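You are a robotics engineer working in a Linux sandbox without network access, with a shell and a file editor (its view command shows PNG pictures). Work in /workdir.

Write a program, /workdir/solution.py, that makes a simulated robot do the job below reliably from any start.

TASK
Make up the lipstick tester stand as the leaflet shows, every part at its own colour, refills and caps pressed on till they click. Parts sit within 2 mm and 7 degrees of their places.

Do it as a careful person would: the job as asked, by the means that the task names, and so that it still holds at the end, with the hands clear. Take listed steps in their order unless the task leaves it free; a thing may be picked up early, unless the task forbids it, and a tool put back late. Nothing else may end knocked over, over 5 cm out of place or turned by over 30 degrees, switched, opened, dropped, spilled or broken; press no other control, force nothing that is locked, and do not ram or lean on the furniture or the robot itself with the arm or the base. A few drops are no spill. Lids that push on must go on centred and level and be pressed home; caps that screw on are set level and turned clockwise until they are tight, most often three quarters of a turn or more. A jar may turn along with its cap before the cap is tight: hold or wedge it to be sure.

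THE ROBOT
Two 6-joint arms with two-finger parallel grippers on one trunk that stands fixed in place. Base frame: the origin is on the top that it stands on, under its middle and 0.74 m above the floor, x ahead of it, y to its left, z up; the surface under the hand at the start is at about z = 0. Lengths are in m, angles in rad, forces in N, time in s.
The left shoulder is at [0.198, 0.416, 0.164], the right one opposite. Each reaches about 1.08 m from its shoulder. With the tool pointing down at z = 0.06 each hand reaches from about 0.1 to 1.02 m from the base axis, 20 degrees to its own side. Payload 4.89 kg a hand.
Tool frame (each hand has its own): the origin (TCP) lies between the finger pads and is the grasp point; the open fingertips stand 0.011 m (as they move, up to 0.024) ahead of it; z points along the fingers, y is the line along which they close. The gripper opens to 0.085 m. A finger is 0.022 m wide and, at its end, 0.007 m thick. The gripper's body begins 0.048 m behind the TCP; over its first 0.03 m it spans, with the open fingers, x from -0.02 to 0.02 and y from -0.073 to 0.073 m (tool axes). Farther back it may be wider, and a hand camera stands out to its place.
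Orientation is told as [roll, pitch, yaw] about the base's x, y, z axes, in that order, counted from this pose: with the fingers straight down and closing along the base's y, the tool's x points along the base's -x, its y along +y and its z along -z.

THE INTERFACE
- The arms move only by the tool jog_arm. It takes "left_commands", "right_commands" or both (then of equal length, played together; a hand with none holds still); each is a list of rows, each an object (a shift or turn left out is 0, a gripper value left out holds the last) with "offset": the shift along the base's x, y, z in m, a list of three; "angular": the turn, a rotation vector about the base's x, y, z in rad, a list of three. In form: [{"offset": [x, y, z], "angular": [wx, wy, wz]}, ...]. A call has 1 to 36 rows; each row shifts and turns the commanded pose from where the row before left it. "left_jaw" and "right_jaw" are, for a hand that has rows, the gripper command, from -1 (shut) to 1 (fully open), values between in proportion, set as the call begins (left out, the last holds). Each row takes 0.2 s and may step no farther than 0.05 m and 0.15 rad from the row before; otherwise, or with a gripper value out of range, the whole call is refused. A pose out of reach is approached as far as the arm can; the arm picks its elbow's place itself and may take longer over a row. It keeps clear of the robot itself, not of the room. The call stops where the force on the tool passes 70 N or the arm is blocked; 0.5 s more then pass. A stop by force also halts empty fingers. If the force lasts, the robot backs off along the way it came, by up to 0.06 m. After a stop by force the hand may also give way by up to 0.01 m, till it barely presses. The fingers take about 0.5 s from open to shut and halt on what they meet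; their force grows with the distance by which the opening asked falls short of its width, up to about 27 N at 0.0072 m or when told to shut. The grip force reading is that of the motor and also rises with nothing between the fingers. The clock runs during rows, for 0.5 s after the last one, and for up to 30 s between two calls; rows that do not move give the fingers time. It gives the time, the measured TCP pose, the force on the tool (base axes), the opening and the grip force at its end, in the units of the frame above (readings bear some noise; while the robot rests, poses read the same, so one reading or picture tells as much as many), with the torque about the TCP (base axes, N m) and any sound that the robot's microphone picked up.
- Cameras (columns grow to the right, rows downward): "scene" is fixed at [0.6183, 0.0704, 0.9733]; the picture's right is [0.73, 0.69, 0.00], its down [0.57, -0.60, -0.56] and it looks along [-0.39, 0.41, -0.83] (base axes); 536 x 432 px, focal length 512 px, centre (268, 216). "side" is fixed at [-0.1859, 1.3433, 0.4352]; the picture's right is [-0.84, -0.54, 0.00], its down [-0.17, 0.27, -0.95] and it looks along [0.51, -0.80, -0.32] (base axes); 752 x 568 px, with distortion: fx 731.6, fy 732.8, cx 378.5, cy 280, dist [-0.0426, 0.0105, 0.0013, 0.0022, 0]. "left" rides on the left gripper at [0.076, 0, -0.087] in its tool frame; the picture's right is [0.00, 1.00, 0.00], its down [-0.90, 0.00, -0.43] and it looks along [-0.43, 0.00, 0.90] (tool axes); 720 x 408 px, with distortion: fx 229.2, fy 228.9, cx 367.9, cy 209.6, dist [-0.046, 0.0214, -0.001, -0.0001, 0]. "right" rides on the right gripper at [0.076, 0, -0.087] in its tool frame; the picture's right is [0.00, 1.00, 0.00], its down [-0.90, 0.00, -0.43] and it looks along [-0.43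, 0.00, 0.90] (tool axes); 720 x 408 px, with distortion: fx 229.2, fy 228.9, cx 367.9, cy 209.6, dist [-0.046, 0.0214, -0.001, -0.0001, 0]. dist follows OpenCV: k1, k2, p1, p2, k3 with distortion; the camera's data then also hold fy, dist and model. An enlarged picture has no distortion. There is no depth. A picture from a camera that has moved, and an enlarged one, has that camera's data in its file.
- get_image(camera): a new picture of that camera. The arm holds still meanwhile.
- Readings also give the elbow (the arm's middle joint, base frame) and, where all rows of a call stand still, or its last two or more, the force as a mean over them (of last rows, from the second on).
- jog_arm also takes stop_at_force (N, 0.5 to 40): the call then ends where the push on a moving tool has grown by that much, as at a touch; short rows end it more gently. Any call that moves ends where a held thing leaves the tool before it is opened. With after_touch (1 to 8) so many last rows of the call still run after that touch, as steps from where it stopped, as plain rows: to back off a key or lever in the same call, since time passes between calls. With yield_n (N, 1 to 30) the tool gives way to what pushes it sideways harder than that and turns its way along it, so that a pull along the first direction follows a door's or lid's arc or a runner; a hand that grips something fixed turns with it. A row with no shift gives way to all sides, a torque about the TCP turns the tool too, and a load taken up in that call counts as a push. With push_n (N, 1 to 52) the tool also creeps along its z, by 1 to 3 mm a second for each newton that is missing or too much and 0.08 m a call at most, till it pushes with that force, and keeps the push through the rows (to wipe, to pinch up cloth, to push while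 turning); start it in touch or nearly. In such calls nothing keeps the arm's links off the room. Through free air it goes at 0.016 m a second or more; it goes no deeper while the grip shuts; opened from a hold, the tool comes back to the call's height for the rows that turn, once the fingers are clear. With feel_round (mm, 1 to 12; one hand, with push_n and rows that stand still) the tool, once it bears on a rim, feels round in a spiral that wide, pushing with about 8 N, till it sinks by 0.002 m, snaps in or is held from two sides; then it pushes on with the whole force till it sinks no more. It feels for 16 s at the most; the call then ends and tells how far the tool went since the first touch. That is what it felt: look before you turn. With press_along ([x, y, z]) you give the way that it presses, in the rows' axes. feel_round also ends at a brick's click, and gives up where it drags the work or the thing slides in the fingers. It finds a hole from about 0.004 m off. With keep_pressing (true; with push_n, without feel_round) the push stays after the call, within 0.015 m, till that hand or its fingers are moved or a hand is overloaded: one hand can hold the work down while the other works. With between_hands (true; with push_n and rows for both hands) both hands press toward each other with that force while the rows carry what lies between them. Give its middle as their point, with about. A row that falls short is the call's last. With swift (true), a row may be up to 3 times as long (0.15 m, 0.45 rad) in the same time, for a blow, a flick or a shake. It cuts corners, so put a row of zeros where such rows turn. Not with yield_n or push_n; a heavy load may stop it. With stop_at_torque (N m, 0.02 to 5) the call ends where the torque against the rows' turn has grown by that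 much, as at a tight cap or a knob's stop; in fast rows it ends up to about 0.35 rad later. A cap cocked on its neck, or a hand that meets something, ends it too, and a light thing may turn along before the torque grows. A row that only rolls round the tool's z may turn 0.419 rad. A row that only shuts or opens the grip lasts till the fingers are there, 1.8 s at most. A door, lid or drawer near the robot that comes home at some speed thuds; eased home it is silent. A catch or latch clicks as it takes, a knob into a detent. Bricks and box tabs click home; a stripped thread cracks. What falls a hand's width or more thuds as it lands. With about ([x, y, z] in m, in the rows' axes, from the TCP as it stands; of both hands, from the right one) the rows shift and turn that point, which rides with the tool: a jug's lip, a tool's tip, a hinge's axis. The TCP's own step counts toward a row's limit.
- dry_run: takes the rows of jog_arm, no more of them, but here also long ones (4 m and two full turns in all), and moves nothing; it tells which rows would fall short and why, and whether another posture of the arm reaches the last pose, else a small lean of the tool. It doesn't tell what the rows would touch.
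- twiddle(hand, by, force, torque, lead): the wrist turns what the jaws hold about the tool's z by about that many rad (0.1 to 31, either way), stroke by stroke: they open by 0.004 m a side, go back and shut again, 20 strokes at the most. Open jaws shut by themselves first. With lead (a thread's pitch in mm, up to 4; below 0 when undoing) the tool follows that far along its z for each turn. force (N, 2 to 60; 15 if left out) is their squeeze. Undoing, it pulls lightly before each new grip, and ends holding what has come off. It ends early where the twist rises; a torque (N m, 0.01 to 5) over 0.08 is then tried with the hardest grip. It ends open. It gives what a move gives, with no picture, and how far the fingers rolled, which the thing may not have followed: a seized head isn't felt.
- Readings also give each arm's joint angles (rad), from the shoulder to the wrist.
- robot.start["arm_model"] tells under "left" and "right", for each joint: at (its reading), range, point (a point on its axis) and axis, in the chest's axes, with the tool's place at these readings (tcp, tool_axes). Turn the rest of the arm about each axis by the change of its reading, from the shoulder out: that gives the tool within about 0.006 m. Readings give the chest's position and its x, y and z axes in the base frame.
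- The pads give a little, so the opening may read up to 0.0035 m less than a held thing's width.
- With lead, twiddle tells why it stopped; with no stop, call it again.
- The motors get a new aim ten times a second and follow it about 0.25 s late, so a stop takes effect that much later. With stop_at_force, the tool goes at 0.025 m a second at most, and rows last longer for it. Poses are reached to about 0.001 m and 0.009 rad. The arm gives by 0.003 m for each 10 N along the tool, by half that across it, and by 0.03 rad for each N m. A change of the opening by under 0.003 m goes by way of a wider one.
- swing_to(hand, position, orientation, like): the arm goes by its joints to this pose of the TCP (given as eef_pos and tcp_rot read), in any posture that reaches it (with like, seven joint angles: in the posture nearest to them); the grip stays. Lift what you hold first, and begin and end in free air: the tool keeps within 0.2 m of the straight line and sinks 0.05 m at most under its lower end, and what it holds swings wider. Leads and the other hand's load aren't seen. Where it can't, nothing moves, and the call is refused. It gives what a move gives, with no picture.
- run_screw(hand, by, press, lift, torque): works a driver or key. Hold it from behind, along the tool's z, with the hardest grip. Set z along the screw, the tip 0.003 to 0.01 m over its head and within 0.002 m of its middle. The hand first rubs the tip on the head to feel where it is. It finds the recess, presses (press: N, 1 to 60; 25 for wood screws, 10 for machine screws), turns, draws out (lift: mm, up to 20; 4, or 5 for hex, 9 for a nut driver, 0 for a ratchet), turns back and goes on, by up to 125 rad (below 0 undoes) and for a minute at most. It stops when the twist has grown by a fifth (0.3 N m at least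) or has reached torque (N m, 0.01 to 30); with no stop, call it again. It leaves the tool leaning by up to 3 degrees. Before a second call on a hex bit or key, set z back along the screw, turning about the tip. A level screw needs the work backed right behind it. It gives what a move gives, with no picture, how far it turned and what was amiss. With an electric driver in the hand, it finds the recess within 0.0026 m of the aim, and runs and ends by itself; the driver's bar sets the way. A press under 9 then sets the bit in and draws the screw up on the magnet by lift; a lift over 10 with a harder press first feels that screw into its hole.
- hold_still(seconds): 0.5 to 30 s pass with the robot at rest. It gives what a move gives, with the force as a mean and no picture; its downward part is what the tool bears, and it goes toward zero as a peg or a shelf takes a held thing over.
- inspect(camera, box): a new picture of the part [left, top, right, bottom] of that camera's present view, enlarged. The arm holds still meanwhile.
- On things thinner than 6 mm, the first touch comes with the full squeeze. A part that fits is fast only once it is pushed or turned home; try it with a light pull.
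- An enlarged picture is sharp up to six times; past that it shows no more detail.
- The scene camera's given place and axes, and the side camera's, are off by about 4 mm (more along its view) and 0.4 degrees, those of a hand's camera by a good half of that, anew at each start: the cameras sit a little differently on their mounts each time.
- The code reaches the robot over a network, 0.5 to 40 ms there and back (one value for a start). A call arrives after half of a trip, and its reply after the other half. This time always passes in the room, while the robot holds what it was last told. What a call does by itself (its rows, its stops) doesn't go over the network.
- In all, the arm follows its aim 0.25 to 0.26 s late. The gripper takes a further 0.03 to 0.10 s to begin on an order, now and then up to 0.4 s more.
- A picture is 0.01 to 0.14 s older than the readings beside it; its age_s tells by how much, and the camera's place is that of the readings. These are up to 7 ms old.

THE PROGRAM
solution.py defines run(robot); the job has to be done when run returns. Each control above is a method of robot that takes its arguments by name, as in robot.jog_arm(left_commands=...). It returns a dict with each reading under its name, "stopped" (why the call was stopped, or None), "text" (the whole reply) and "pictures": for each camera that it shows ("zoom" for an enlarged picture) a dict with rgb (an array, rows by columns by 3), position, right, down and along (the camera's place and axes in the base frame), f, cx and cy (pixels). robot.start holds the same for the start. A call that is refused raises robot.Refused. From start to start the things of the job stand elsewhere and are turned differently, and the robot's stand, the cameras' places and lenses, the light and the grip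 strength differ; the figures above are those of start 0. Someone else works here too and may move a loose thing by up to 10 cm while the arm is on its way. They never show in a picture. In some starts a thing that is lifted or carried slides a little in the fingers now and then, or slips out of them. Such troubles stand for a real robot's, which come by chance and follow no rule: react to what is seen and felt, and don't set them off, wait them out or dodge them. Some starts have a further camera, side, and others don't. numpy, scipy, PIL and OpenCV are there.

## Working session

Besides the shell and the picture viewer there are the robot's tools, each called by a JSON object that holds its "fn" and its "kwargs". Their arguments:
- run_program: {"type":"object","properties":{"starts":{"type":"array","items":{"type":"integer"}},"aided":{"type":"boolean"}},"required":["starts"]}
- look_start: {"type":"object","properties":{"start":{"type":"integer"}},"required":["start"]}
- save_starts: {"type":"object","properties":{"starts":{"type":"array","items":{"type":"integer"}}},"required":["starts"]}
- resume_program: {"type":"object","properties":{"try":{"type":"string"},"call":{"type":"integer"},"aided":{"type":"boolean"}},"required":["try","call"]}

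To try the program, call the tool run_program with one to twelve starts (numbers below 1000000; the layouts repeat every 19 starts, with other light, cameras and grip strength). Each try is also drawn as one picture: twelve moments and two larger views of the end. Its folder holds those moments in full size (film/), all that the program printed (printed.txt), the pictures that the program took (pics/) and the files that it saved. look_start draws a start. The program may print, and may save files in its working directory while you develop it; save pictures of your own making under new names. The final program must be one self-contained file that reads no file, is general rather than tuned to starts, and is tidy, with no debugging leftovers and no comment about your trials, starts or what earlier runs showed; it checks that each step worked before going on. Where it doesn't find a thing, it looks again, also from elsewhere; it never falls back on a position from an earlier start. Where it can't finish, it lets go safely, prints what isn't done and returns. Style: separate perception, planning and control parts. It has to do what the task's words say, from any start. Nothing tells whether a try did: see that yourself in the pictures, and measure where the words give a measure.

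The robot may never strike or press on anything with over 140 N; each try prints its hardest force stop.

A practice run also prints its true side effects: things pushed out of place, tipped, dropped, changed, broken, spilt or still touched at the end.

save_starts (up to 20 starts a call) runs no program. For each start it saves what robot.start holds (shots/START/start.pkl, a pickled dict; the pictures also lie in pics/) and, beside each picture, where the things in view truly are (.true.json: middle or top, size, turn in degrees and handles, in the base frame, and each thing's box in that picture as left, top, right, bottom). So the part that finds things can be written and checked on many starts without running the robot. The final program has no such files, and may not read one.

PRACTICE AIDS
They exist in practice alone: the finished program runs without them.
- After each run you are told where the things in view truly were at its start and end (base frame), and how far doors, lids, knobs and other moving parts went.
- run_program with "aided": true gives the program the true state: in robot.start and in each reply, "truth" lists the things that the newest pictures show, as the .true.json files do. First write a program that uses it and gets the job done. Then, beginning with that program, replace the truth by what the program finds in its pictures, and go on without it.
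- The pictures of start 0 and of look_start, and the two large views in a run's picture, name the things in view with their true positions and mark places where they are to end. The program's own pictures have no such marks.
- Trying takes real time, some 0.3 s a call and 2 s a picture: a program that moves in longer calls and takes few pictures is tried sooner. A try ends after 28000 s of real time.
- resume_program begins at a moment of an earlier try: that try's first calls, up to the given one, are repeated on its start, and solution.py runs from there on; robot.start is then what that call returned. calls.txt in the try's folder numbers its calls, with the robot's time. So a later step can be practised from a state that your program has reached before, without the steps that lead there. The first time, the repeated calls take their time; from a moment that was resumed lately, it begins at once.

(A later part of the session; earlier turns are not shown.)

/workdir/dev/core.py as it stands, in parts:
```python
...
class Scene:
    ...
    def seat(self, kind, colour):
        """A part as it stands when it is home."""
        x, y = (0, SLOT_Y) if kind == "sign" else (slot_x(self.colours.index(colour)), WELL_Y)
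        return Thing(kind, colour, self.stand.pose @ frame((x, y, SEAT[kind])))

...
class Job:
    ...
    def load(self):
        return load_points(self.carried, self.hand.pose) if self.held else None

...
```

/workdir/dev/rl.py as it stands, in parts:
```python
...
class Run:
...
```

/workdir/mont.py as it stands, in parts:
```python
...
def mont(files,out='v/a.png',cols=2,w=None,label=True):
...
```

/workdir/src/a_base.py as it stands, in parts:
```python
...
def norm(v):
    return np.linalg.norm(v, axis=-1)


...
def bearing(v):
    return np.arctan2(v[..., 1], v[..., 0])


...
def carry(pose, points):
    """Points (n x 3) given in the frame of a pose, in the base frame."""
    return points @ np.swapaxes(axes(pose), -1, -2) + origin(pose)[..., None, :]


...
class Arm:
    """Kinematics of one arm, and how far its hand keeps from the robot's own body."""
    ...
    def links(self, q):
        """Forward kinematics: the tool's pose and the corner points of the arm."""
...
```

```bash
cd /workdir; cat dev/rec.py dev/rl.py dev/lib.py dev/p1.py dev/mkscenes.py dev/pl1.py dev/sh.py dev/lg.sh dev/ed.py build.sh; ls; ls tries 2>/dev/null | head -40; free -m; df -h . | tail -1
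```

```text
# ---- practice recorder
import pickle, time as _time, traceback
LOG, CALLS, TRUTH, EVENTS = [], [], {}, []
def _tn(t): return {'case':'%s lipstick case','cap':'%s-topped cap','refill':'%s lipstick refill','sign':'%scream header sign','stand':'%sblack tester stand'}[t.kind]%t.colour
def _f(v, k=1000, d=1): return '(' + ' '.join(('%.' + str(d) + 'f') % (k * x) for x in v) + ')'
def _log(*a, loud=False):
    line = '#%d %.0fs ' % (len(CALLS), next((x[2]['time'] for x in CALLS[::-1] if 'time' in x[2]), 0)) + ' '.join(map(str, a)); LOG.append(line)
    if loud: print(line)
class _Rec:
    def __init__(self, robot): self.robot, self.start, self.Refused = robot, robot.start, robot.Refused
    def __getattr__(self, name):
        def call(**k):
            r = getattr(self.robot, name)(**k); s = dict(r)
            s['pictures'] = {c: dict(p, rgb=cv2.imencode('.jpg', p['rgb'], [cv2.IMWRITE_JPEG_QUALITY, 98, cv2.IMWRITE_JPEG_SAMPLING_FACTOR, cv2.IMWRITE_JPEG_SAMPLING_FACTOR_444])[1]) for c, p in (r.get('pictures') or {}).items()}
            CALLS.append((name, k, s))
            for t in r.get('truth', []) or []: TRUTH[t['name']] = t
            if name == 'jog_arm' and (r['stopped'] or r.get('heard') or 'stop_at_force' in k or 'push_n' in k):
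                _log('  jog', {a: b for a, b in k.items() if 'commands' not in a}, _f(r['left_eef_pos']), 'F', _f(r['left_force'], 1), 'w%.1f' % (1e3 * r['left_gripper_width']), r.get('heard') or '', (r['stopped'] or '').replace('stopped in row', 'STOP').replace('(left hand): ', '').replace('the force on the tool changed by as much as was asked', 'touch').split(';')[0][:110], [x for x in r if ' ' in x and 'joint' not in x and 'chest' not in x and 'stop' not in x] or '')
            return r
        return call
def _err(t):
    T = TRUTH.get(_tn(t))
    return 'err ' + _f(t.middle - T['centre']) + ' tilt %.0f/%d' % (np.degrees(t.tilt), T['tilt']) if T else ''
def _watch(name, show):
    fn = globals()[name]
    def w(*a, **k):
        r = fn(*a, **k); _log(' ', name, show(r, *a))
        views = [x for x in a if isinstance(x, View)]
        EVENTS.append((name, len(CALLS), [replace(x, views=None, clutter=None, table=None, loose=dict(x.loose), seated=set(x.seated)) if isinstance(x, Scene) else None if isinstance(x, View) else x for x in a],
                       r, (views[0].tool, views[0].opening, dict(vars(views[0].camera))), dict(TRUTH)))
        return r
    globals()[name] = w
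def _d(r, t): return 'None' if r is None else '%s s%.2f d%s a%s %s' % (r.name, r.score, _f(r.middle - t.middle), _f(rotvec(axes(r.pose) @ axes(t.pose).T), 57.3), _err(r))
_watch('see_loose', lambda r, p, *a: _d(r, p)); _watch('see_held', lambda r, p, *a: _d(r, p)); _watch('see_stand', lambda r, v, s, *a: _d(r, s.stand))
_watch('see_seated', lambda r, k, *a: '%s %s' % (k, r if r is None else round(1e3 * r, 1)))
def _method(cls, name, show=None, loud=False):
    fn = getattr(cls, name)
    def w(self, *a, **k):
        if not show: _log(name, [x for x in a if isinstance(x, tuple)] or '', loud=loud)
        r = fn(self, *a, **k)
        if show: _log(' ', name, show(self, r, *a))
        return r
    setattr(cls, name, w)
for n in ('take', 'fit', 'press_home', 'let_go'): _method(Job, n)
for n in ('set_down', 'search', 'find_stand_again'): _method(Job, n, loud=True)
_method(Planner, 'transfer', lambda s, r, p, q: 'c%.1f' % r[0] + (' lean %.0f doubt %.1f direct %s' % (np.degrees(np.arccos(min(1, -r[1][1].pose[2, 2]))) * np.sign(r[1][1].pose[2, 0]), r[1][1].doubt, r[1][2]) if r[1] else ''))
_method(Job, 'first_survey', lambda s, r: 'cam %s %s | ' % (_f(s.hand.camera.offset - s.hand.camera.told), _f(s.hand.camera.twist)) + '; '.join('%s %.2f %s' % (p.name, p.score, _err(p)) for p in s.scene.loose.values()))
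def _tinit(self, *a): Exception.__init__(self, *a); _log('TROUBLE', *a, loud=True)
Trouble.__init__ = _tinit
_run = run
def run(robot):
    t0 = _time.process_time()
    try: _run(_Rec(robot))
    except Exception: print(traceback.format_exc()[-900:])
    finally:
        _log('end cpu %.0f' % (_time.process_time() - t0), loud=True); open('log.txt', 'w').write('\n'.join(LOG) + '\n')
        def plain(x):
            if isinstance(x, (Thing, Scene)): return (type(x).__name__, {k: plain(v) for k, v in vars(x).items()})
            if isinstance(x, dict): return {k: plain(v) for k, v in x.items()}
            return type(x)(plain(v) for v in x) if isinstance(x, (list, tuple)) else x
        pickle.dump(dict(calls=CALLS, events=plain(EVENTS), start=dict(robot.start)), open('rec.pkl', 'wb'))
import sys,pickle,cv2,glob,numpy as np
sys.path.insert(0,'/workdir'); sys.path.insert(0,'/workdir/dev')
import core as c
from lib import overlay,tname,mont
def unplain(x):
    if isinstance(x,tuple) and len(x)==2 and x[0] in('Thing','Scene') and isinstance(x[1],dict):
        f={k:unplain(v) for k,v in x[1].items()}; o=object.__new__(getattr(c,x[0])); o.__dict__.update(f); return o
    if isinstance(x,dict): return {k:unplain(v) for k,v in x.items()}
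    return type(x)(unplain(v) for v in x) if isinstance(x,(list,tuple)) else x
def decode(p): return cv2.imread(p['file'])[...,::-1].copy() if 'file' in p else cv2.imdecode(p['rgb'],1)
class Run:
    def __init__(s,name):
        d=pickle.load(open(glob.glob(f'/workdir/runs/{name}*/rec.pkl')[0] if not name[-1].isdigit() else f'/workdir/runs/{name}/rec.pkl','rb')); s.calls,s.start=d['calls'],d['start']; s.events=unplain(d['events'])
        F=sorted(glob.glob(f'/workdir/runs/{name}/pics/*.png')); F=[f for f in F if not f.split('/')[-1].startswith('000')]
        P=[p for _,_,r in s.calls for p in r['pictures'].values()]
        if len(F)==len(P):
            for f,p in zip(F,P): p['file']=f
    def pic(s,n,cam=None):
        P=s.calls[n-1][2]['pictures']; p=dict(P[cam] if cam else list(P.values())[0]); p['rgb']=decode(p); return p
    def view(s,e):
        cam=object.__new__(c.Camera); cam.__dict__.update(e[4][2]); return c.View(s.pic(e[1]),e[4][0],e[4][1],cam)
    def ev(s,name,n=None): return [e for e in s.events if e[0]==name and (n is None or e[1]==n)]
class Done(Exception): pass
class Fake:
    """Plays the recorded replies back, whatever is asked."""
    def __init__(s,R,upto): s.R,s.n,s.upto,s.start=R,0,upto,R.start
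    class Refused(Exception): pass
    def __getattr__(s,name):
        def call(**k):
            if s.n>=s.upto: raise Done()
            n,_,r=s.R.calls[s.n]; s.n+=1
            if n!=name: raise Done('diverged at %d: %s/%s'%(s.n,name,n))
            return dict(r,pictures={a:dict(p,rgb=decode(p)) for a,p in r['pictures'].items()})
        return call
def replay(name,upto,mod=c):
    R=Run(name); job=mod.Job(Fake(R,upto))
    try: job.work()
    except (Done,mod.Trouble) as e: print("done",e)
    return R,job
import sys,pickle,cv2,glob,numpy as np
sys.path.insert(0,'/workdir')
from mont import mont
np.set_printoptions(precision=4,suppress=True,linewidth=170)
def load(f):
    D=pickle.load(open(f,'rb'))
    for p in D['pics']: p['rgb']=cv2.imdecode(p.pop('png'),1)
    return D
def survey(s): return load(sorted(glob.glob(f'/workdir/runs/*_start{s}/survey.pkl'))[-1])
def bgr(p,g=1.): return (255*(p['rgb'][...,::-1]/255.)**g).astype('u1')
def views_of(D,pics=None):
    from core import Camera,View
    P=pics or [p for p in D['pics'][4:] if p['cam']=='left']
    cam=Camera(P[0],P[0]['tool']); V=[View(p,p['tool'],p['w'],cam) for p in P]; cam.balance(V); return cam,V
def tname(t): return {'case':'%s lipstick case','cap':'%s-topped cap','refill':'%s lipstick refill','sign':'%scream header sign','stand':'%sblack tester stand'}[t.kind]%t.colour
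def overlay(view,things,others=(),reach=0.001,k=1,crop=None,g=0.7):
    from core import Edges,carry
    im=cv2.resize((255*(view.rgb[...,::-1]/255.)**g).astype('u1'),None,fx=k,fy=k,interpolation=cv2.INTER_CUBIC); allp=[]
    for t in things:
        e=Edges(t,view,reach,[o for o in others if o is not t]); P=view.project(carry(t.pose,e.points)); er=e.errors(t.pose); allp.append(view.project(t.corners))
        for p,w,r in zip(P,e.weights/e.trust,er):
            cv2.circle(im,tuple(np.int32(((p+.5)*k-.5)*16)),16,(0,255,0) if w>.4 and abs(r)<2 else (0,0,255),-1,cv2.LINE_AA,4)
    if crop:
        c=(np.concatenate(allp).min(0)+np.concatenate(allp).max(0))/2*k; x,y=np.clip(c-np.array(crop)/2,0,np.maximum(0,np.array(im.shape[1::-1])-crop)).astype(int); im=im[y:y+crop[1],x:x+crop[0]]
    return im
def perceive(s):
    import core as c
    D=survey(s); cam,V=views_of(D); stand,cols=c.find_stand(V)
    stand=c.calibrate(cam,stand,c.best_views(V,stand.middle,6))
    rack=c.find_rack(V); return D,cam,V,stand,cols,c.find_parts(V,[stand],[stand]+[rack]*bool(rack)),c.find_sign(V)
def draw_map(H,table,truth=None,things=()):
    import core as c
    im=cv2.applyColorMap(np.uint8(np.clip(H/0.13,0,1)*255),cv2.COLORMAP_JET); im[H==0]=(0,0,0); im[(H==0)&table]=(70,70,70)
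    for n,t in (truth or {}).items():
        P=c.carry(c.standing(t['centre'],np.radians(t['yaw'])),c.square(t['size'][0]/2,t['size'][1]/2)); cv2.polylines(im,[np.int32(c.TABLE_GRID.cells(P))],True,(255,255,255),1)
    return cv2.rotate(im,cv2.ROTATE_90_COUNTERCLOCKWISE)[:,::-1]
from lib import *
from core import *
import time
for s in map(int,sys.argv[1:]):
    t0=time.time(); D,cam,V,stand,cols,parts,sign=perceive(s); T=D['truth']
    bias=stand.middle-T['black tester stand']['centre']
    false=[]; got={}
    for p in parts+[sign]:
        t=T[tname(p)]; e=(p.middle-t['centre']-bias)*1000
        if norm(e)<8 and abs(np.degrees(p.tilt)-t['tilt'])<15: got[p.name]=(p.score,norm(e),p,t)
        else: false.append('%s %.2f %s t%.0f'%(p.name,p.score,p.middle.round(2),np.degrees(p.tilt)))
    miss=[n for n in [f'{c} {k}' for c in COLOURS for k in('case','cap','refill')]+['sign'] if n not in got]
    ks=lambda k:[v for n,v in got.items() if n.endswith(k)] or [(0,0)]
    print(s,'%.0fs'%(time.time()-t0),' '.join('%s %.2f/%.1f'%(k,min(v[0] for v in ks(k)),max(v[1] for v in ks(k))) for k in('case','cap','refill','sign')),
      'bore %.2f'%min(bore_contrast(v[2],best_views(V,v[2].middle)) for v in ks('case')),'yaw',max(abs(round(np.degrees(wrap(bearing(v[2].pose[:3,0])-np.radians(v[3]['yaw']),np.pi/2)))) for v in ks('case')),[(round(np.degrees(v[2].tilt)),v[3]['tilt']) for v in ks('refill') if v[2].tilt>.06 or v[3]['tilt']],'MISS' if miss else '',miss or '',false,flush=True)
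from lib import *
from core import *
out={}
for s in range(19):
    D,cam,V,stand,cols,parts,sign=perceive(s); rack=find_rack(V); T=D['truth']
    C=Clutter([np.array([.06,.42,0]),np.array([.06,-.42,0])])
    for v in V: C.add(v,parts+[stand]+[rack]*bool(rack))
    holder=Thing('holder','',shifted(sign.pose,-SIGN_FOOT*Z)); sc=Scene(stand,cols,*C.maps(holder),rack,holder)
    for p in parts+[sign]:
        t=T[tname(p)]
        if norm(p.middle-t['centre'])<0.008:
            if p.kind=='case': p.pose=standing(origin(p.pose),np.radians(t['yaw']))
            if p.kind=='refill' and not t['tilt']: p.pose=standing(p.middle-0.0315*Z)
            if p.tilt>1.: p.pose=shifted(p.pose,(t['centre'][2]-p.middle[2])*Z)
            sc.loose[p.key]=p
    print(s,len(sc.loose),rack and rack.middle.round(2),flush=True)
    out[s]=(sc,D['start'],D['pics'][8]['qr'])
pickle.dump(out,open('scenes.pkl','wb'))
from lib import *
from core import *
import time
S=pickle.load(open('scenes.pkl','rb'))
for s in map(int,sys.argv[1:]):
    sc,start,_=S[s]; arm,rarm=Arm('left',start),Arm('right',start); others=TRUNK+rarm.capsules(np.array([0.5,0,1.05,2.62,np.pi/2,0.6]))
    cur=pointing_down(np.array([.36,.42,.24]),0.); t0=time.time(); o=[]
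    for kind in('case','refill','cap','sign'):
        keys=sorted([k for k in sc.loose if k[0]==kind],key=lambda k:norm((sc.seat(*k).middle-arm.base)[:2]))
        for k in keys:
          for rep in range(3):
            p=sc.loose[k]; P=Planner(arm,others,sc,k); q=arm.joints(cur); c,b=P.transfer(p,q); w=WIDTH[kind]
            if b is None: o.append(f'{p.name}:NONE r={norm((p.middle-arm.base)[:2]):.3f}'); break
            pose,H,direct=b; hold=H.pose; lean=np.degrees(np.arccos(min(1,-hold[2,2])))*np.sign(hold[2,0])
            r1=Planner(arm,others,sc).route(cur,backed(pose,HOVER),H.opening)
            load=carry(np.linalg.inv(pose),np.concatenate([carry(p.pose,x.skin(.008)) for x in SHAPES[kind]]))
            if direct: c2,g=P.fitting(p,hold,q); top=shifted(g@hold,(SAFE_HEIGHT-SEAT[kind])*Z)
            else: c2,g=P.setting_down(p,hold,q); top=shifted(g@hold,.04*Z)
            r2=P.route(shifted(pose,rise(p)*Z),top,w,load); cur=top
            if c>3.5 or r1 is None or r2 is None or rep: o.append('%s c%.1f/%.1f l%.0f d%.1f%s%s%s'%(p.name,c,c2,lean,H.doubt,'' if direct else ' STAND' if g[2,2]>.5 else ' LAY',' R1' if r1 is None else '',' R2' if r2 is None else ''))
            if direct: break
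            sc.loose[k]=replace(p,pose=g)
          sc.loose.pop(k); sc.seated.add(k)
    print(s,'%.0fs'%(time.time()-t0),'; '.join(o),flush=True)
from rl import *
# sh.py run:call ... : shows the recorded events with overlays
ims=[]
for a in sys.argv[2:]:
    n,ks=a.split(':'); R=Run(n)
    for k in map(int,ks.split(',')):
        es=[e for e in R.events if e[1]==k]
        if es:
            v=R.view(es[0]); th=[e[3] for e in es if isinstance(e[3],c.Thing)]
            im=overlay(v,th) if th else (255*(v.rgb[...,::-1]/255.)**.7).astype('u1')
        else: im=(255*(R.pic(k)['rgb'][...,::-1]/255.)**.7).astype('u1')
        im=np.ascontiguousarray(im); cv2.putText(im,'%s #%d'%(n[9:],k),(4,22),0,.7,(0,255,255),2); ims.append(im)
cols=int(sys.argv[1]); mont(ims,'/workdir/v/a.png',cols,w=min(720,1290//cols))
#!/bin/sh
# lg.sh RUN FROM TO : log lines in a range of calls
awk -v a=$2 -v b=$3 '{n=substr($1,2)+0; if(n>=a&&n<=b) print}' /workdir/runs/$1/log.txt | sed "s/{'stop_at_force': \([0-9.]*\)}/f\1/; s/  */ /g; s/ tilt / t/" | cut -c1-${4:-170}
import re
def sub(f,a,b):
    f='/workdir/src/'+f; s=open(f).read(); assert s.count(a)==1,(f,s.count(a),a); open(f,'w').write(s.replace(a,b))
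def block(f,start,end,new):
    """Replaces from the text `start` up to (not including) the text `end` (None: end of file)."""
    f='/workdir/src/'+f; s=open(f).read(); assert s.count(start)==1,(f,s.count(start),start); i=s.index(start); j=len(s) if end is None else s.index(end,i+1)
    open(f,'w').write(s[:i]+new+s[j:])
cd /workdir; cat src/*.py > dev/core.py
if [ "$1" = rec ]; then cat dev/core.py dev/rec.py $2 > solution.py; fi
if [ "$1" = final ]; then cp dev/core.py solution.py; fi
build.sh
col1.py
col2.py
col3.py
col4.py
dev
e1.py
e2.py
exp_head.py
geo1.py
geo2.py
hm.py
hm2.py
kin0.py
kin_core.py
mont.py
obs.pkl
pics
runs
shots
solution.py
src
start0
t1.py
v
               total        used        free      shared  buff/cache   available
Mem:            3987         400        3413          13         429        3586
Swap:              0           0           0
/dev/vda        252G  2.6G   79G   4% /
```

View /workdir/start0/pics/000_scene.png

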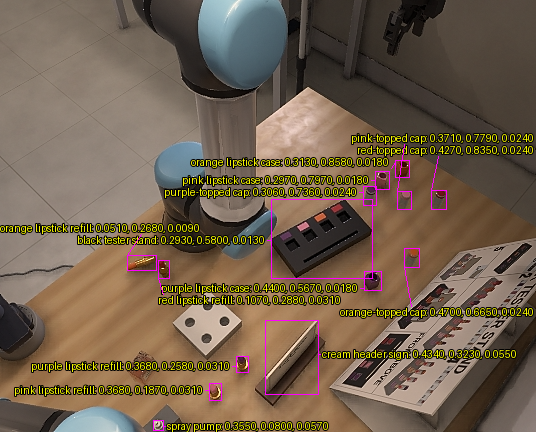

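```bash
cd /workdir; ls runs | tr '\n' ' '; echo; ls runs/012_start4 runs/012_start4/film; cat runs/012_start4/printed.txt | head -20; sh dev/lg.sh 012_start4 0 70 150
```

```text
002_start0 003_start0 005_start0 006_start0 007_start0 008_start0 009_start0 009_start1 009_start2 009_start3 009_start4 009_start5 009_start6 009_start7 009_start8 009_start9 010_start10 010_start11 010_start12 010_start13 010_start14 010_start15 010_start16 010_start17 010_start18 010_start7 011_start11 011_start2 011_start9 012_start0 012_start1 012_start10 012_start11 012_start12 012_start3 012_start4 012_start5 012_start6 012_start7 012_start8 012_start9 
runs/012_start4:
calls.txt
film
film.png
log.txt
pics
printed.txt
rec.pkl
solution.py

runs/012_start4/film:
00_0s.png
01_24s.png
02_51s.png
03_96s.png
04_150s.png
05_191s.png
06_246s.png
07_305s.png
08_391s.png
09_517s.png
10_639s.png
11_765s.png
#71 161s find_stand_again 
#78 173s find_stand_again 
#85 184s find_stand_again 
#92 195s find_stand_again 
#94 199s TROUBLE the part does not line up
#94 199s set_down 
#102 214s search [('case', 'pink')]
#232 458s TROUBLE the part is not home
#233 460s search [('refill', 'orange')]
The tester stand is made up.
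#397 765s end cpu 167
#37 51s see_stand stand s0.99 d(0.4 0.1 0.0) a(0.0 0.0 -0.0) err (-0.2 -0.3 0.0) t0/0
#37 51s see_stand stand s0.95 d(0.6 0.2 0.0) a(0.0 0.0 -0.0) err (-0.0 -0.1 0.0) t0/0
#37 51s see_stand stand s0.94 d(0.5 -0.1 0.0) a(0.0 0.0 -0.0) err (-0.1 -0.4 0.0) t0/0
#37 51s first_survey cam (1.8 -0.6 4.6) (1.2 0.3 5.1) | sign 0.89 err (-0.3 0.3 0.0) t0/0; purple refill 0.58 err (-0.4 -0.1 0.5) tilt 0/0; purple cap
#37 51s take [('case', 'purple')]
#37 51s transfer c1.9 lean -20 doubt 0.0 direct True
#40 57s see_loose purple case s0.96 d(1.6 0.8 0.0) a(0.0 0.0 1.7) err (1.1 0.1 0.0) t0/0
#42 61s jog f4 (280.2 797.2 51.3) F (0.5 0.1 0.4) w39.9 
#43 62s jog f4 (282.6 797.9 44.8) F (-1.3 0.2 0.0) w39.9 
#46 64s see_held purple case s0.91 d(0.2 -0.3 0.8) a(-0.3 0.9 0.0) err (0.5 -0.3 0.2) t1/1
#46 64s fit 
#48 72s see_held purple case s0.86 d(0.1 0.2 -0.0) a(0.0 0.0 0.0) err (-0.2 0.3 0.1) t0/1
#48 72s see_stand stand s0.96 d(0.3 0.5 0.0) a(0.0 0.0 0.2) err (0.1 0.3 0.0) t0/0
#51 90s see_held purple case s0.73 d(0.3 -0.1 -0.0) a(0.0 0.0 0.0) err (-0.5 0.6 0.3) t0/1
#51 90s see_stand stand s0.94 d(-0.5 -0.2 0.0) a(0.0 0.0 -0.3) err (-0.4 0.2 0.0) t0/0
#51 90s press_home 
#53 102s jog f5 (203.9 566.8 56.9) F (0.2 -0.6 0.4) w22.2 STOP 19 touch 
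#53 102s let_go 
#57 106s see_stand stand s0.94 d(-0.3 -1.1 0.0) a(0.0 0.0 0.1) err (-0.7 -1.0 0.0) t0/0
#57 106s see_seated ('case', 'purple') -0.1
#57 106s take [('case', 'pink')]
#57 106s transfer c6.0 lean 40 doubt 0.0 direct True
#60 142s see_loose pink case s0.65 d(1.1 -0.0 0.0) a(0.0 0.0 -0.6) err (0.0 0.1 0.0) t0/0
#62 146s jog f4 (444.4 721.9 49.3) F (-0.2 0.4 -0.4) w40.1 
#63 148s jog f4 (450.3 722.5 42.9) F (-0.5 -0.3 -0.2) w40.4 
#66 150s see_held pink case s0.87 d(-0.1 -0.0 0.0) a(0.0 0.0 0.0) err (-0.3 -0.1 -0.5) t0/0
#66 150s fit 
#68 158s see_held pink case s0.90 d(-0.0 -0.0 -0.0) a(0.0 0.0 0.0) err (0.5 -0.4 0.1) t0/0
#68 158s see_stand stand s0.88 d(0.8 1.0 0.0) a(0.0 0.0 0.2) err (0.1 0.1 0.0) t0/0
```

```bash
cd /workdir/dev; cat > s1.py <<'E'
from rl import *
S=pickle.load(open('scenes.pkl','rb'))
for s in range(19):
    sc,start,_=S[s]; arm=c.Arm('left',start)
    az=lambda p:np.degrees(c.bearing(p-arm.base)); rr=lambda p:c.norm((p-arm.base)[:2])
    seats=[sc.seat('cap',k).middle for k in sc.colours]
    sg=c.carry(sc.seat('sign','').pose,np.array([[-.07,0,0],[0,0,0],[.07,0,0]]))
    print(s,'seats',' '.join('%.3f@%.0f'%(rr(p),az(p)) for p in seats),'| sign %.3f'%min(map(rr,sg)),'| loose sign %.3f'%min(map(rr,sc.loose[('sign','')].corners)),'| caps',' '.join('%.2f@%.0f'%(rr(p.middle),az(p.middle)) for k,p in sc.loose.items() if k[0] in('cap','sign')))
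print(arm.shoulder_out,arm.elbow_out,arm.wrist_out,arm.sense,arm.base)
E
OMP_NUM_THREADS=1 python3 s1.py; cat tr.py; OMP_NUM_THREADS=1 python3 tr.py 012_start6 | cut -c1-150 | head -20
```

```text
0 seats 0.331@44 0.293@39 0.257@33 0.226@25 | sign 0.264 | loose sign 0.370 | caps 0.48@31 0.47@49 0.40@52 0.56@48 0.39@-15
1 seats 0.292@-53 0.252@-58 0.215@-64 0.181@-74 | sign 0.219 | loose sign 0.710 | caps 0.43@-21 0.34@-41 0.39@-37 0.27@5 0.76@-60
2 seats 0.207@60 0.253@58 0.298@57 0.344@56 | sign 0.221 | loose sign 0.343 | caps 0.46@28 0.45@37 0.43@44 0.48@45 0.36@-17
3 seats 0.355@72 0.316@68 0.280@62 0.247@55 | sign 0.284 | loose sign 0.339 | caps 0.45@48 0.54@43 0.50@49 0.51@61 0.40@-25
4 seats 0.332@38 0.287@40 0.243@42 0.199@46 | sign 0.188 | loose sign 0.379 | caps 0.50@66 0.57@63 0.57@48 0.44@43 0.39@-20
5 seats 0.285@-55 0.321@-61 0.359@-65 0.399@-68 | sign 0.318 | loose sign 0.652 | caps 0.34@-16 0.39@-8 0.47@-29 0.24@-2 0.72@-64
6 seats 0.286@58 0.246@53 0.209@47 0.176@37 | sign 0.213 | loose sign 0.317 | caps 0.40@55 0.46@33 0.54@51 0.59@60 0.35@-23
7 seats 0.253@51 0.285@44 0.320@38 0.358@34 | sign 0.290 | loose sign 0.346 | caps 0.46@53 0.52@40 0.53@49 0.65@50 0.36@-8
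8 seats 0.234@46 0.251@36 0.275@27 0.304@20 | sign 0.280 | loose sign 0.303 | caps 0.46@49 0.50@61 0.47@59 0.43@43 0.31@-17
9 seats 0.308@22 0.265@25 0.224@30 0.185@37 | sign 0.161 | loose sign 0.308 | caps 0.35@37 0.50@63 0.57@53 0.36@51 0.32@-18
10 seats 0.303@76 0.274@69 0.250@60 0.233@50 | sign 0.279 | loose sign 0.351 | caps 0.44@48 0.53@60 0.40@28 0.57@54 0.37@-20
11 seats 0.292@39 0.310@47 0.334@54 0.363@60 | sign 0.247 | loose sign 0.397 | caps 0.48@66 0.49@56 0.50@51 0.63@46 0.41@-15
12 seats 0.294@42 0.255@36 0.219@29 0.188@20 | sign 0.227 | loose sign 0.313 | caps 0.54@53 0.46@62 0.43@45 0.62@54 0.35@-21
13 seats 0.357@61 0.317@58 0.279@53 0.244@46 | sign 0.278 | loose sign 0.333 | caps 0.43@48 0.53@57 0.53@50 0.49@73 0.35@-20
14 seats 0.368@51 0.328@47 0.291@42 0.256@36 | sign 0.291 | loose sign 0.314 | caps 0.47@57 0.43@68 0.48@45 0.59@60 0.32@-6
15 seats 0.257@59 0.279@68 0.307@75 0.339@81 | sign 0.214 | loose sign 0.346 | caps 0.40@41 0.45@54 0.50@46 0.49@71 0.36@-17
16 seats 0.291@54 0.312@46 0.338@39 0.368@33 | sign 0.335 | loose sign 0.423 | caps 0.44@50 0.50@43 0.51@56 0.43@26 0.43@-15
17 seats 0.315@57 0.279@51 0.248@44 0.221@35 | sign 0.263 | loose sign 0.399 | caps 0.41@40 0.42@52 0.38@34 0.52@46 0.42@-28
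18 seats 0.196@47 0.232@40 0.272@35 0.313@31 | sign 0.230 | loose sign 0.341 | caps 0.42@62 0.56@53 0.39@48 0.49@52 0.35@-15
0.13802484 0.007015679999999995 0.13398590999999996 -1.0 [0.06   0.4198 0.1641]
from rl import *
# prints every change of the true place of things that are not in the hand
for n in sys.argv[1:]:
    R=Run(n); last={}; q=None
    for i,(name,k,r) in enumerate(R.calls):
        if 'left_eef_pos' in r: p=np.array(r['left_eef_pos']); w=r['left_gripper_width']
        for t in (r.get('truth') or []) if r['pictures'] else []:
            x=np.array(t['centre']); key=t['name']+('' if t['name']!='leaflet' else str(x[1]>0.2))
            held=np.linalg.norm(x-p)<0.065 and w<0.026
            if key in last and np.linalg.norm(x-last[key][0])>0.0025 and not held and not last[key][2] and 'leaflet' not in key: print(n,'#%d-%d'%(last[key][1],i+1),t['name'],last[key][0],x,t['tilt'])
            last[key]=(x,i+1,held)
012_start6 #468-470 purple lipstick case [0.2   0.526 0.03 ] [0.121 0.507 0.011] 90
012_start6 #468-470 purple lipstick refill [0.2   0.526 0.059] [0.11  0.535 0.011] 91
012_start6 #468-470 purple-topped cap [0.2   0.526 0.074] [0.105 0.548 0.011] 91
```

```bash
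cd /workdir/dev; sh lg.sh 012_start6 452 472 150; cat > s2.py <<'E'
from rl import *
R=Run('012_start6'); arm=c.Arm('left',R.start)
for i in range(440,472):
    n,k,r=R.calls[i]
    if 'left_joint angles' in r:
        q=np.array(r['left_joint angles'])[c.Arm.JOINTS]; K=arm.links(q); top=np.array([.2,.526,.098])
        print(i+1,n,'q1 %.2f q2 %.2f'%(q[0],q[1]),'sh az %.0f'%np.degrees(c.bearing(K['shoulder']-arm.base)),'d %.3f'%c.norm(K['shoulder']-top))
E
OMP_NUM_THREADS=1 python3 s2.py
```

```text
#452 877s jog f5 (206.1 618.4 100.8) F (0.3 0.0 -0.5) w20.9 
#453 880s jog f5 (206.1 618.4 93.4) F (-0.3 -1.1 1.1) w20.9 STOP 10 touch 
#454 882s jog f7 (206.3 618.6 93.4) F (0.0 1.0 2.2) w20.9 STOP 4 touch 
#455 883s jog f9 (206.6 619.1 92.1) F (0.2 -0.3 1.6) w20.9 snap STOP 5 touch 
#455 883s let_go 
#459 887s see_stand stand s0.97 d(-0.2 -0.2 0.0) a(0.0 0.0 -0.0) err (0.2 0.0 0.0) t0/0
#459 887s see_seated ('cap', 'orange') 2.1
#459 887s TROUBLE the part is not home
#460 889s search [('cap', 'orange')]
441 jog_arm q1 -1.14 q2 0.33 sh az -25 d 0.177
442 jog_arm q1 -1.13 q2 0.35 sh az -25 d 0.178
443 jog_arm q1 -1.13 q2 0.35 sh az -25 d 0.178
444 jog_arm q1 -1.13 q2 0.33 sh az -25 d 0.178
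446 jog_arm q1 -1.50 q2 -0.71 sh az -4 d 0.133
448 jog_arm q1 -1.50 q2 -0.70 sh az -4 d 0.134
449 jog_arm q1 -1.51 q2 -0.69 sh az -4 d 0.132
451 jog_arm q1 -1.51 q2 -0.68 sh az -3 d 0.132
452 jog_arm q1 -1.51 q2 -0.63 sh az -3 d 0.132
453 jog_arm q1 -1.51 q2 -0.61 sh az -3 d 0.132
454 jog_arm q1 -1.51 q2 -0.61 sh az -3 d 0.132
455 jog_arm q1 -1.51 q2 -0.60 sh az -3 d 0.132
456 jog_arm q1 -1.51 q2 -0.61 sh az -3 d 0.132
457 jog_arm q1 -1.51 q2 -0.64 sh az -3 d 0.132
458 jog_arm q1 -1.51 q2 -0.69 sh az -4 d 0.132
460 jog_arm q1 -1.51 q2 -0.69 sh az -4 d 0.132
461 jog_arm q1 -1.55 q2 -0.69 sh az -1 d 0.128
463 jog_arm q1 -1.36 q2 -0.55 sh az -12 d 0.150
465 jog_arm q1 -1.30 q2 -0.15 sh az -15 d 0.157
467 jog_arm q1 -1.42 q2 -0.66 sh az -9 d 0.143
469 jog_arm q1 -2.39 q2 -0.56 sh az 47 d 0.081
471 jog_arm q1 -1.89 q2 -0.55 sh az 18 d 0.091
```

```bash
cd /workdir/dev; cat > s3.py <<'E'
from rl import *
R=Run('012_start6'); st=R.start; ims=[]
import glob
for s in (0,3,6,9):
    fs=glob.glob(f'/workdir/shots/{s}/start.pkl')
    if not fs: continue
    st=pickle.load(open(fs[0],'rb'))
    for name in ('left','right'):
      arm=c.Arm(name,st); q=np.array(st[name+'_joint angles'])[c.Arm.JOINTS]; K=arm.links(q)
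      for cam in ('side','scene'):
        if cam not in st['pictures']: continue
        p=st['pictures'][cam]; A=np.array([p['right'],p['down'],p['along']])
        def pr(P): x=(P-p['position'])@A.T; return p['f']*x[...,:2]/x[...,2:]+(p['cx'],p['cy'])
        o=pr(K['shoulder']); H,W=p['rgb'].shape[:2]
        if not(50<o[0]<W-50 and 50<o[1]<H-50): continue
        k=3; im=cv2.resize(bgr:=(255*(p['rgb'][...,::-1]/255.)**.7).astype('u1'),None,fx=k,fy=k,interpolation=cv2.INTER_CUBIC)
        out=np.cross(K['side'],c.Z); a=np.linspace(0,2*np.pi,40)[:,None]
        for d,r,col in ((0.0,.06,(0,255,0)),(0.0,.07,(0,255,255)),(0.06,.06,(0,0,255))):
            cv2.polylines(im,[np.int32(k*pr(K['shoulder']+d*K['side']+r*(np.cos(a)*out+np.sin(a)*c.Z)))],True,col,1,cv2.LINE_AA)
        x,y=np.int32(o*k); im=cv2.copyMakeBorder(im,300,300,300,300,0)[y+80:y+520,x+80:x+520]; ims.append(im); print(s,name,cam)
mont(ims[:4],'/workdir/v/a.png',4,w=320)
E
OMP_NUM_THREADS=1 python3 s3.py
```

```text
0 left side
0 left scene
3 left side
3 left scene
3 right side
6 left side
6 left scene
9 left side
9 left scene
9 right side
9 right scene
```

View /workdir/v/a.png

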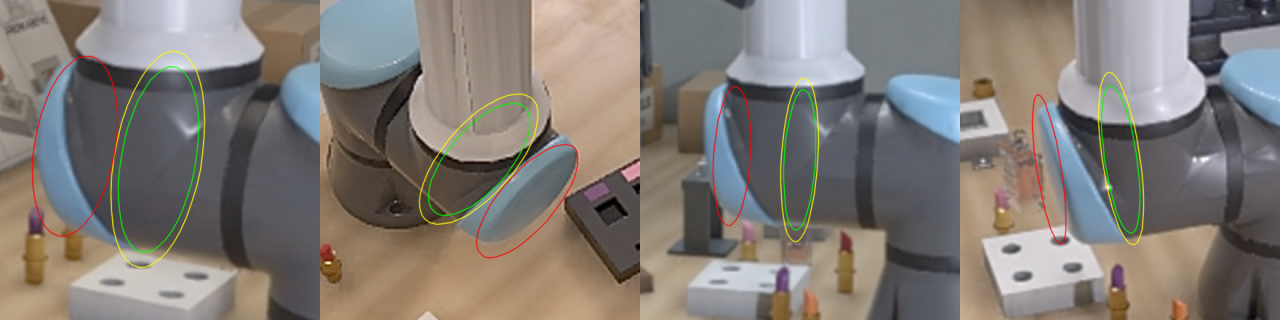

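```bash
cd /workdir/dev; cat > s2.py <<'E'
from rl import *
import glob,os
for f in sorted(glob.glob('/workdir/runs/01[12]_*/rec.pkl')):
    name=f.split('/')[-2]; R=Run(name); arm=c.Arm('left',R.start); T={}; last=None; best={}
    for i,(n,k,r) in enumerate(R.calls):
        if r['pictures']:
            for t in r.get('truth') or []: T[t['name']]=t
        if 'left_joint angles' not in r: continue
        q=np.array(r['left_joint angles'])[c.Arm.JOINTS]
        if last is not None:
            S=arm.links(np.linspace(last,q,40))['shoulder']
            for nm,t in T.items():
                z=t['centre'][2]
                kind='cap' if nm.endswith(' cap') and abs(z-.074)<.002 else 'refill' if nm.endswith('refill') and abs(z-.059)<.002 else None
                if kind:
                    top=np.r_[t['centre'][:2],{'cap':.098,'refill':.091}[kind]]; d=c.norm(S-top).min()
                    if d<best.get(kind,(1,))[0]: best[kind]=(round(d,4),i+1,nm)
        last=q
    print(name,best)
E
OMP_NUM_THREADS=1 python3 s2.py; grep -n "^46[6-9]\|^ *46[6-9]" ../runs/012_start6/calls.txt | cut -c1-250; python3 - <<'E'
import sys; sys.path.insert(0,'/workdir/dev')
from rl import *
R=Run('012_start6')
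for i in (466,468,470):
    r=R.calls[i][2]; print(r['left_eef_pos'],r['left_joint angles'],r.get('heard'))
rows=R.calls[468][1]['left_commands']; p=np.array(R.calls[466][2]['left_eef_pos'])+np.cumsum([r.get('offset',[0,0,0]) for r in rows],0); print(p[::4].round(3))
E
```

```text
011_start11 {}
011_start2 {'refill': (np.float64(0.1083), 420, 'red lipstick refill'), 'cap': (np.float64(0.1037), 420, 'red-topped cap')}
011_start9 {}
012_start10 {'refill': (np.float64(0.1212), 417, 'purple lipstick refill'), 'cap': (np.float64(0.1171), 415, 'purple-topped cap')}
012_start11 {'refill': (np.float64(0.1709), 318, 'red lipstick refill'), 'cap': (np.float64(0.1681), 320, 'red-topped cap')}
012_start3 {'refill': (np.float64(0.1338), 536, 'purple lipstick refill'), 'cap': (np.float64(0.1302), 577, 'purple-topped cap')}
012_start4 {'refill': (np.float64(0.1799), 337, 'purple lipstick refill'), 'cap': (np.float64(0.1771), 336, 'purple-topped cap')}
012_start6 {'refill': (np.float64(0.0822), 469, 'purple lipstick refill'), 'cap': (np.float64(0.076), 469, 'purple-topped cap')}
012_start7 {}
012_start8 {'refill': (np.float64(0.1352), 189, 'red lipstick refill'), 'cap': (np.float64(0.224), 339, 'orange-topped cap')}
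466:466 906.0 s get_image
467:467 911.5 s jog_arm
468:468 911.6 s get_image
469:469 915.1 s jog_arm
[0.2256, 0.6255, 0.1992] [-1.417, -0.658, 0.0, 2.381, 1.726, 1.578, -1.068] None
[-0.0436, 0.6999, 0.2397] [-2.393, -0.555, 0.0, 2.238, 1.688, 1.569, -2.046] None
[0.1025, 0.7167, 0.2413] [-1.892, -0.552, 0.0, 2.232, 1.686, 1.571, -2.026] None
[[ 0.226  0.626  0.199]
 [ 0.121  0.692  0.217]
 [-0.043  0.701  0.239]]
```

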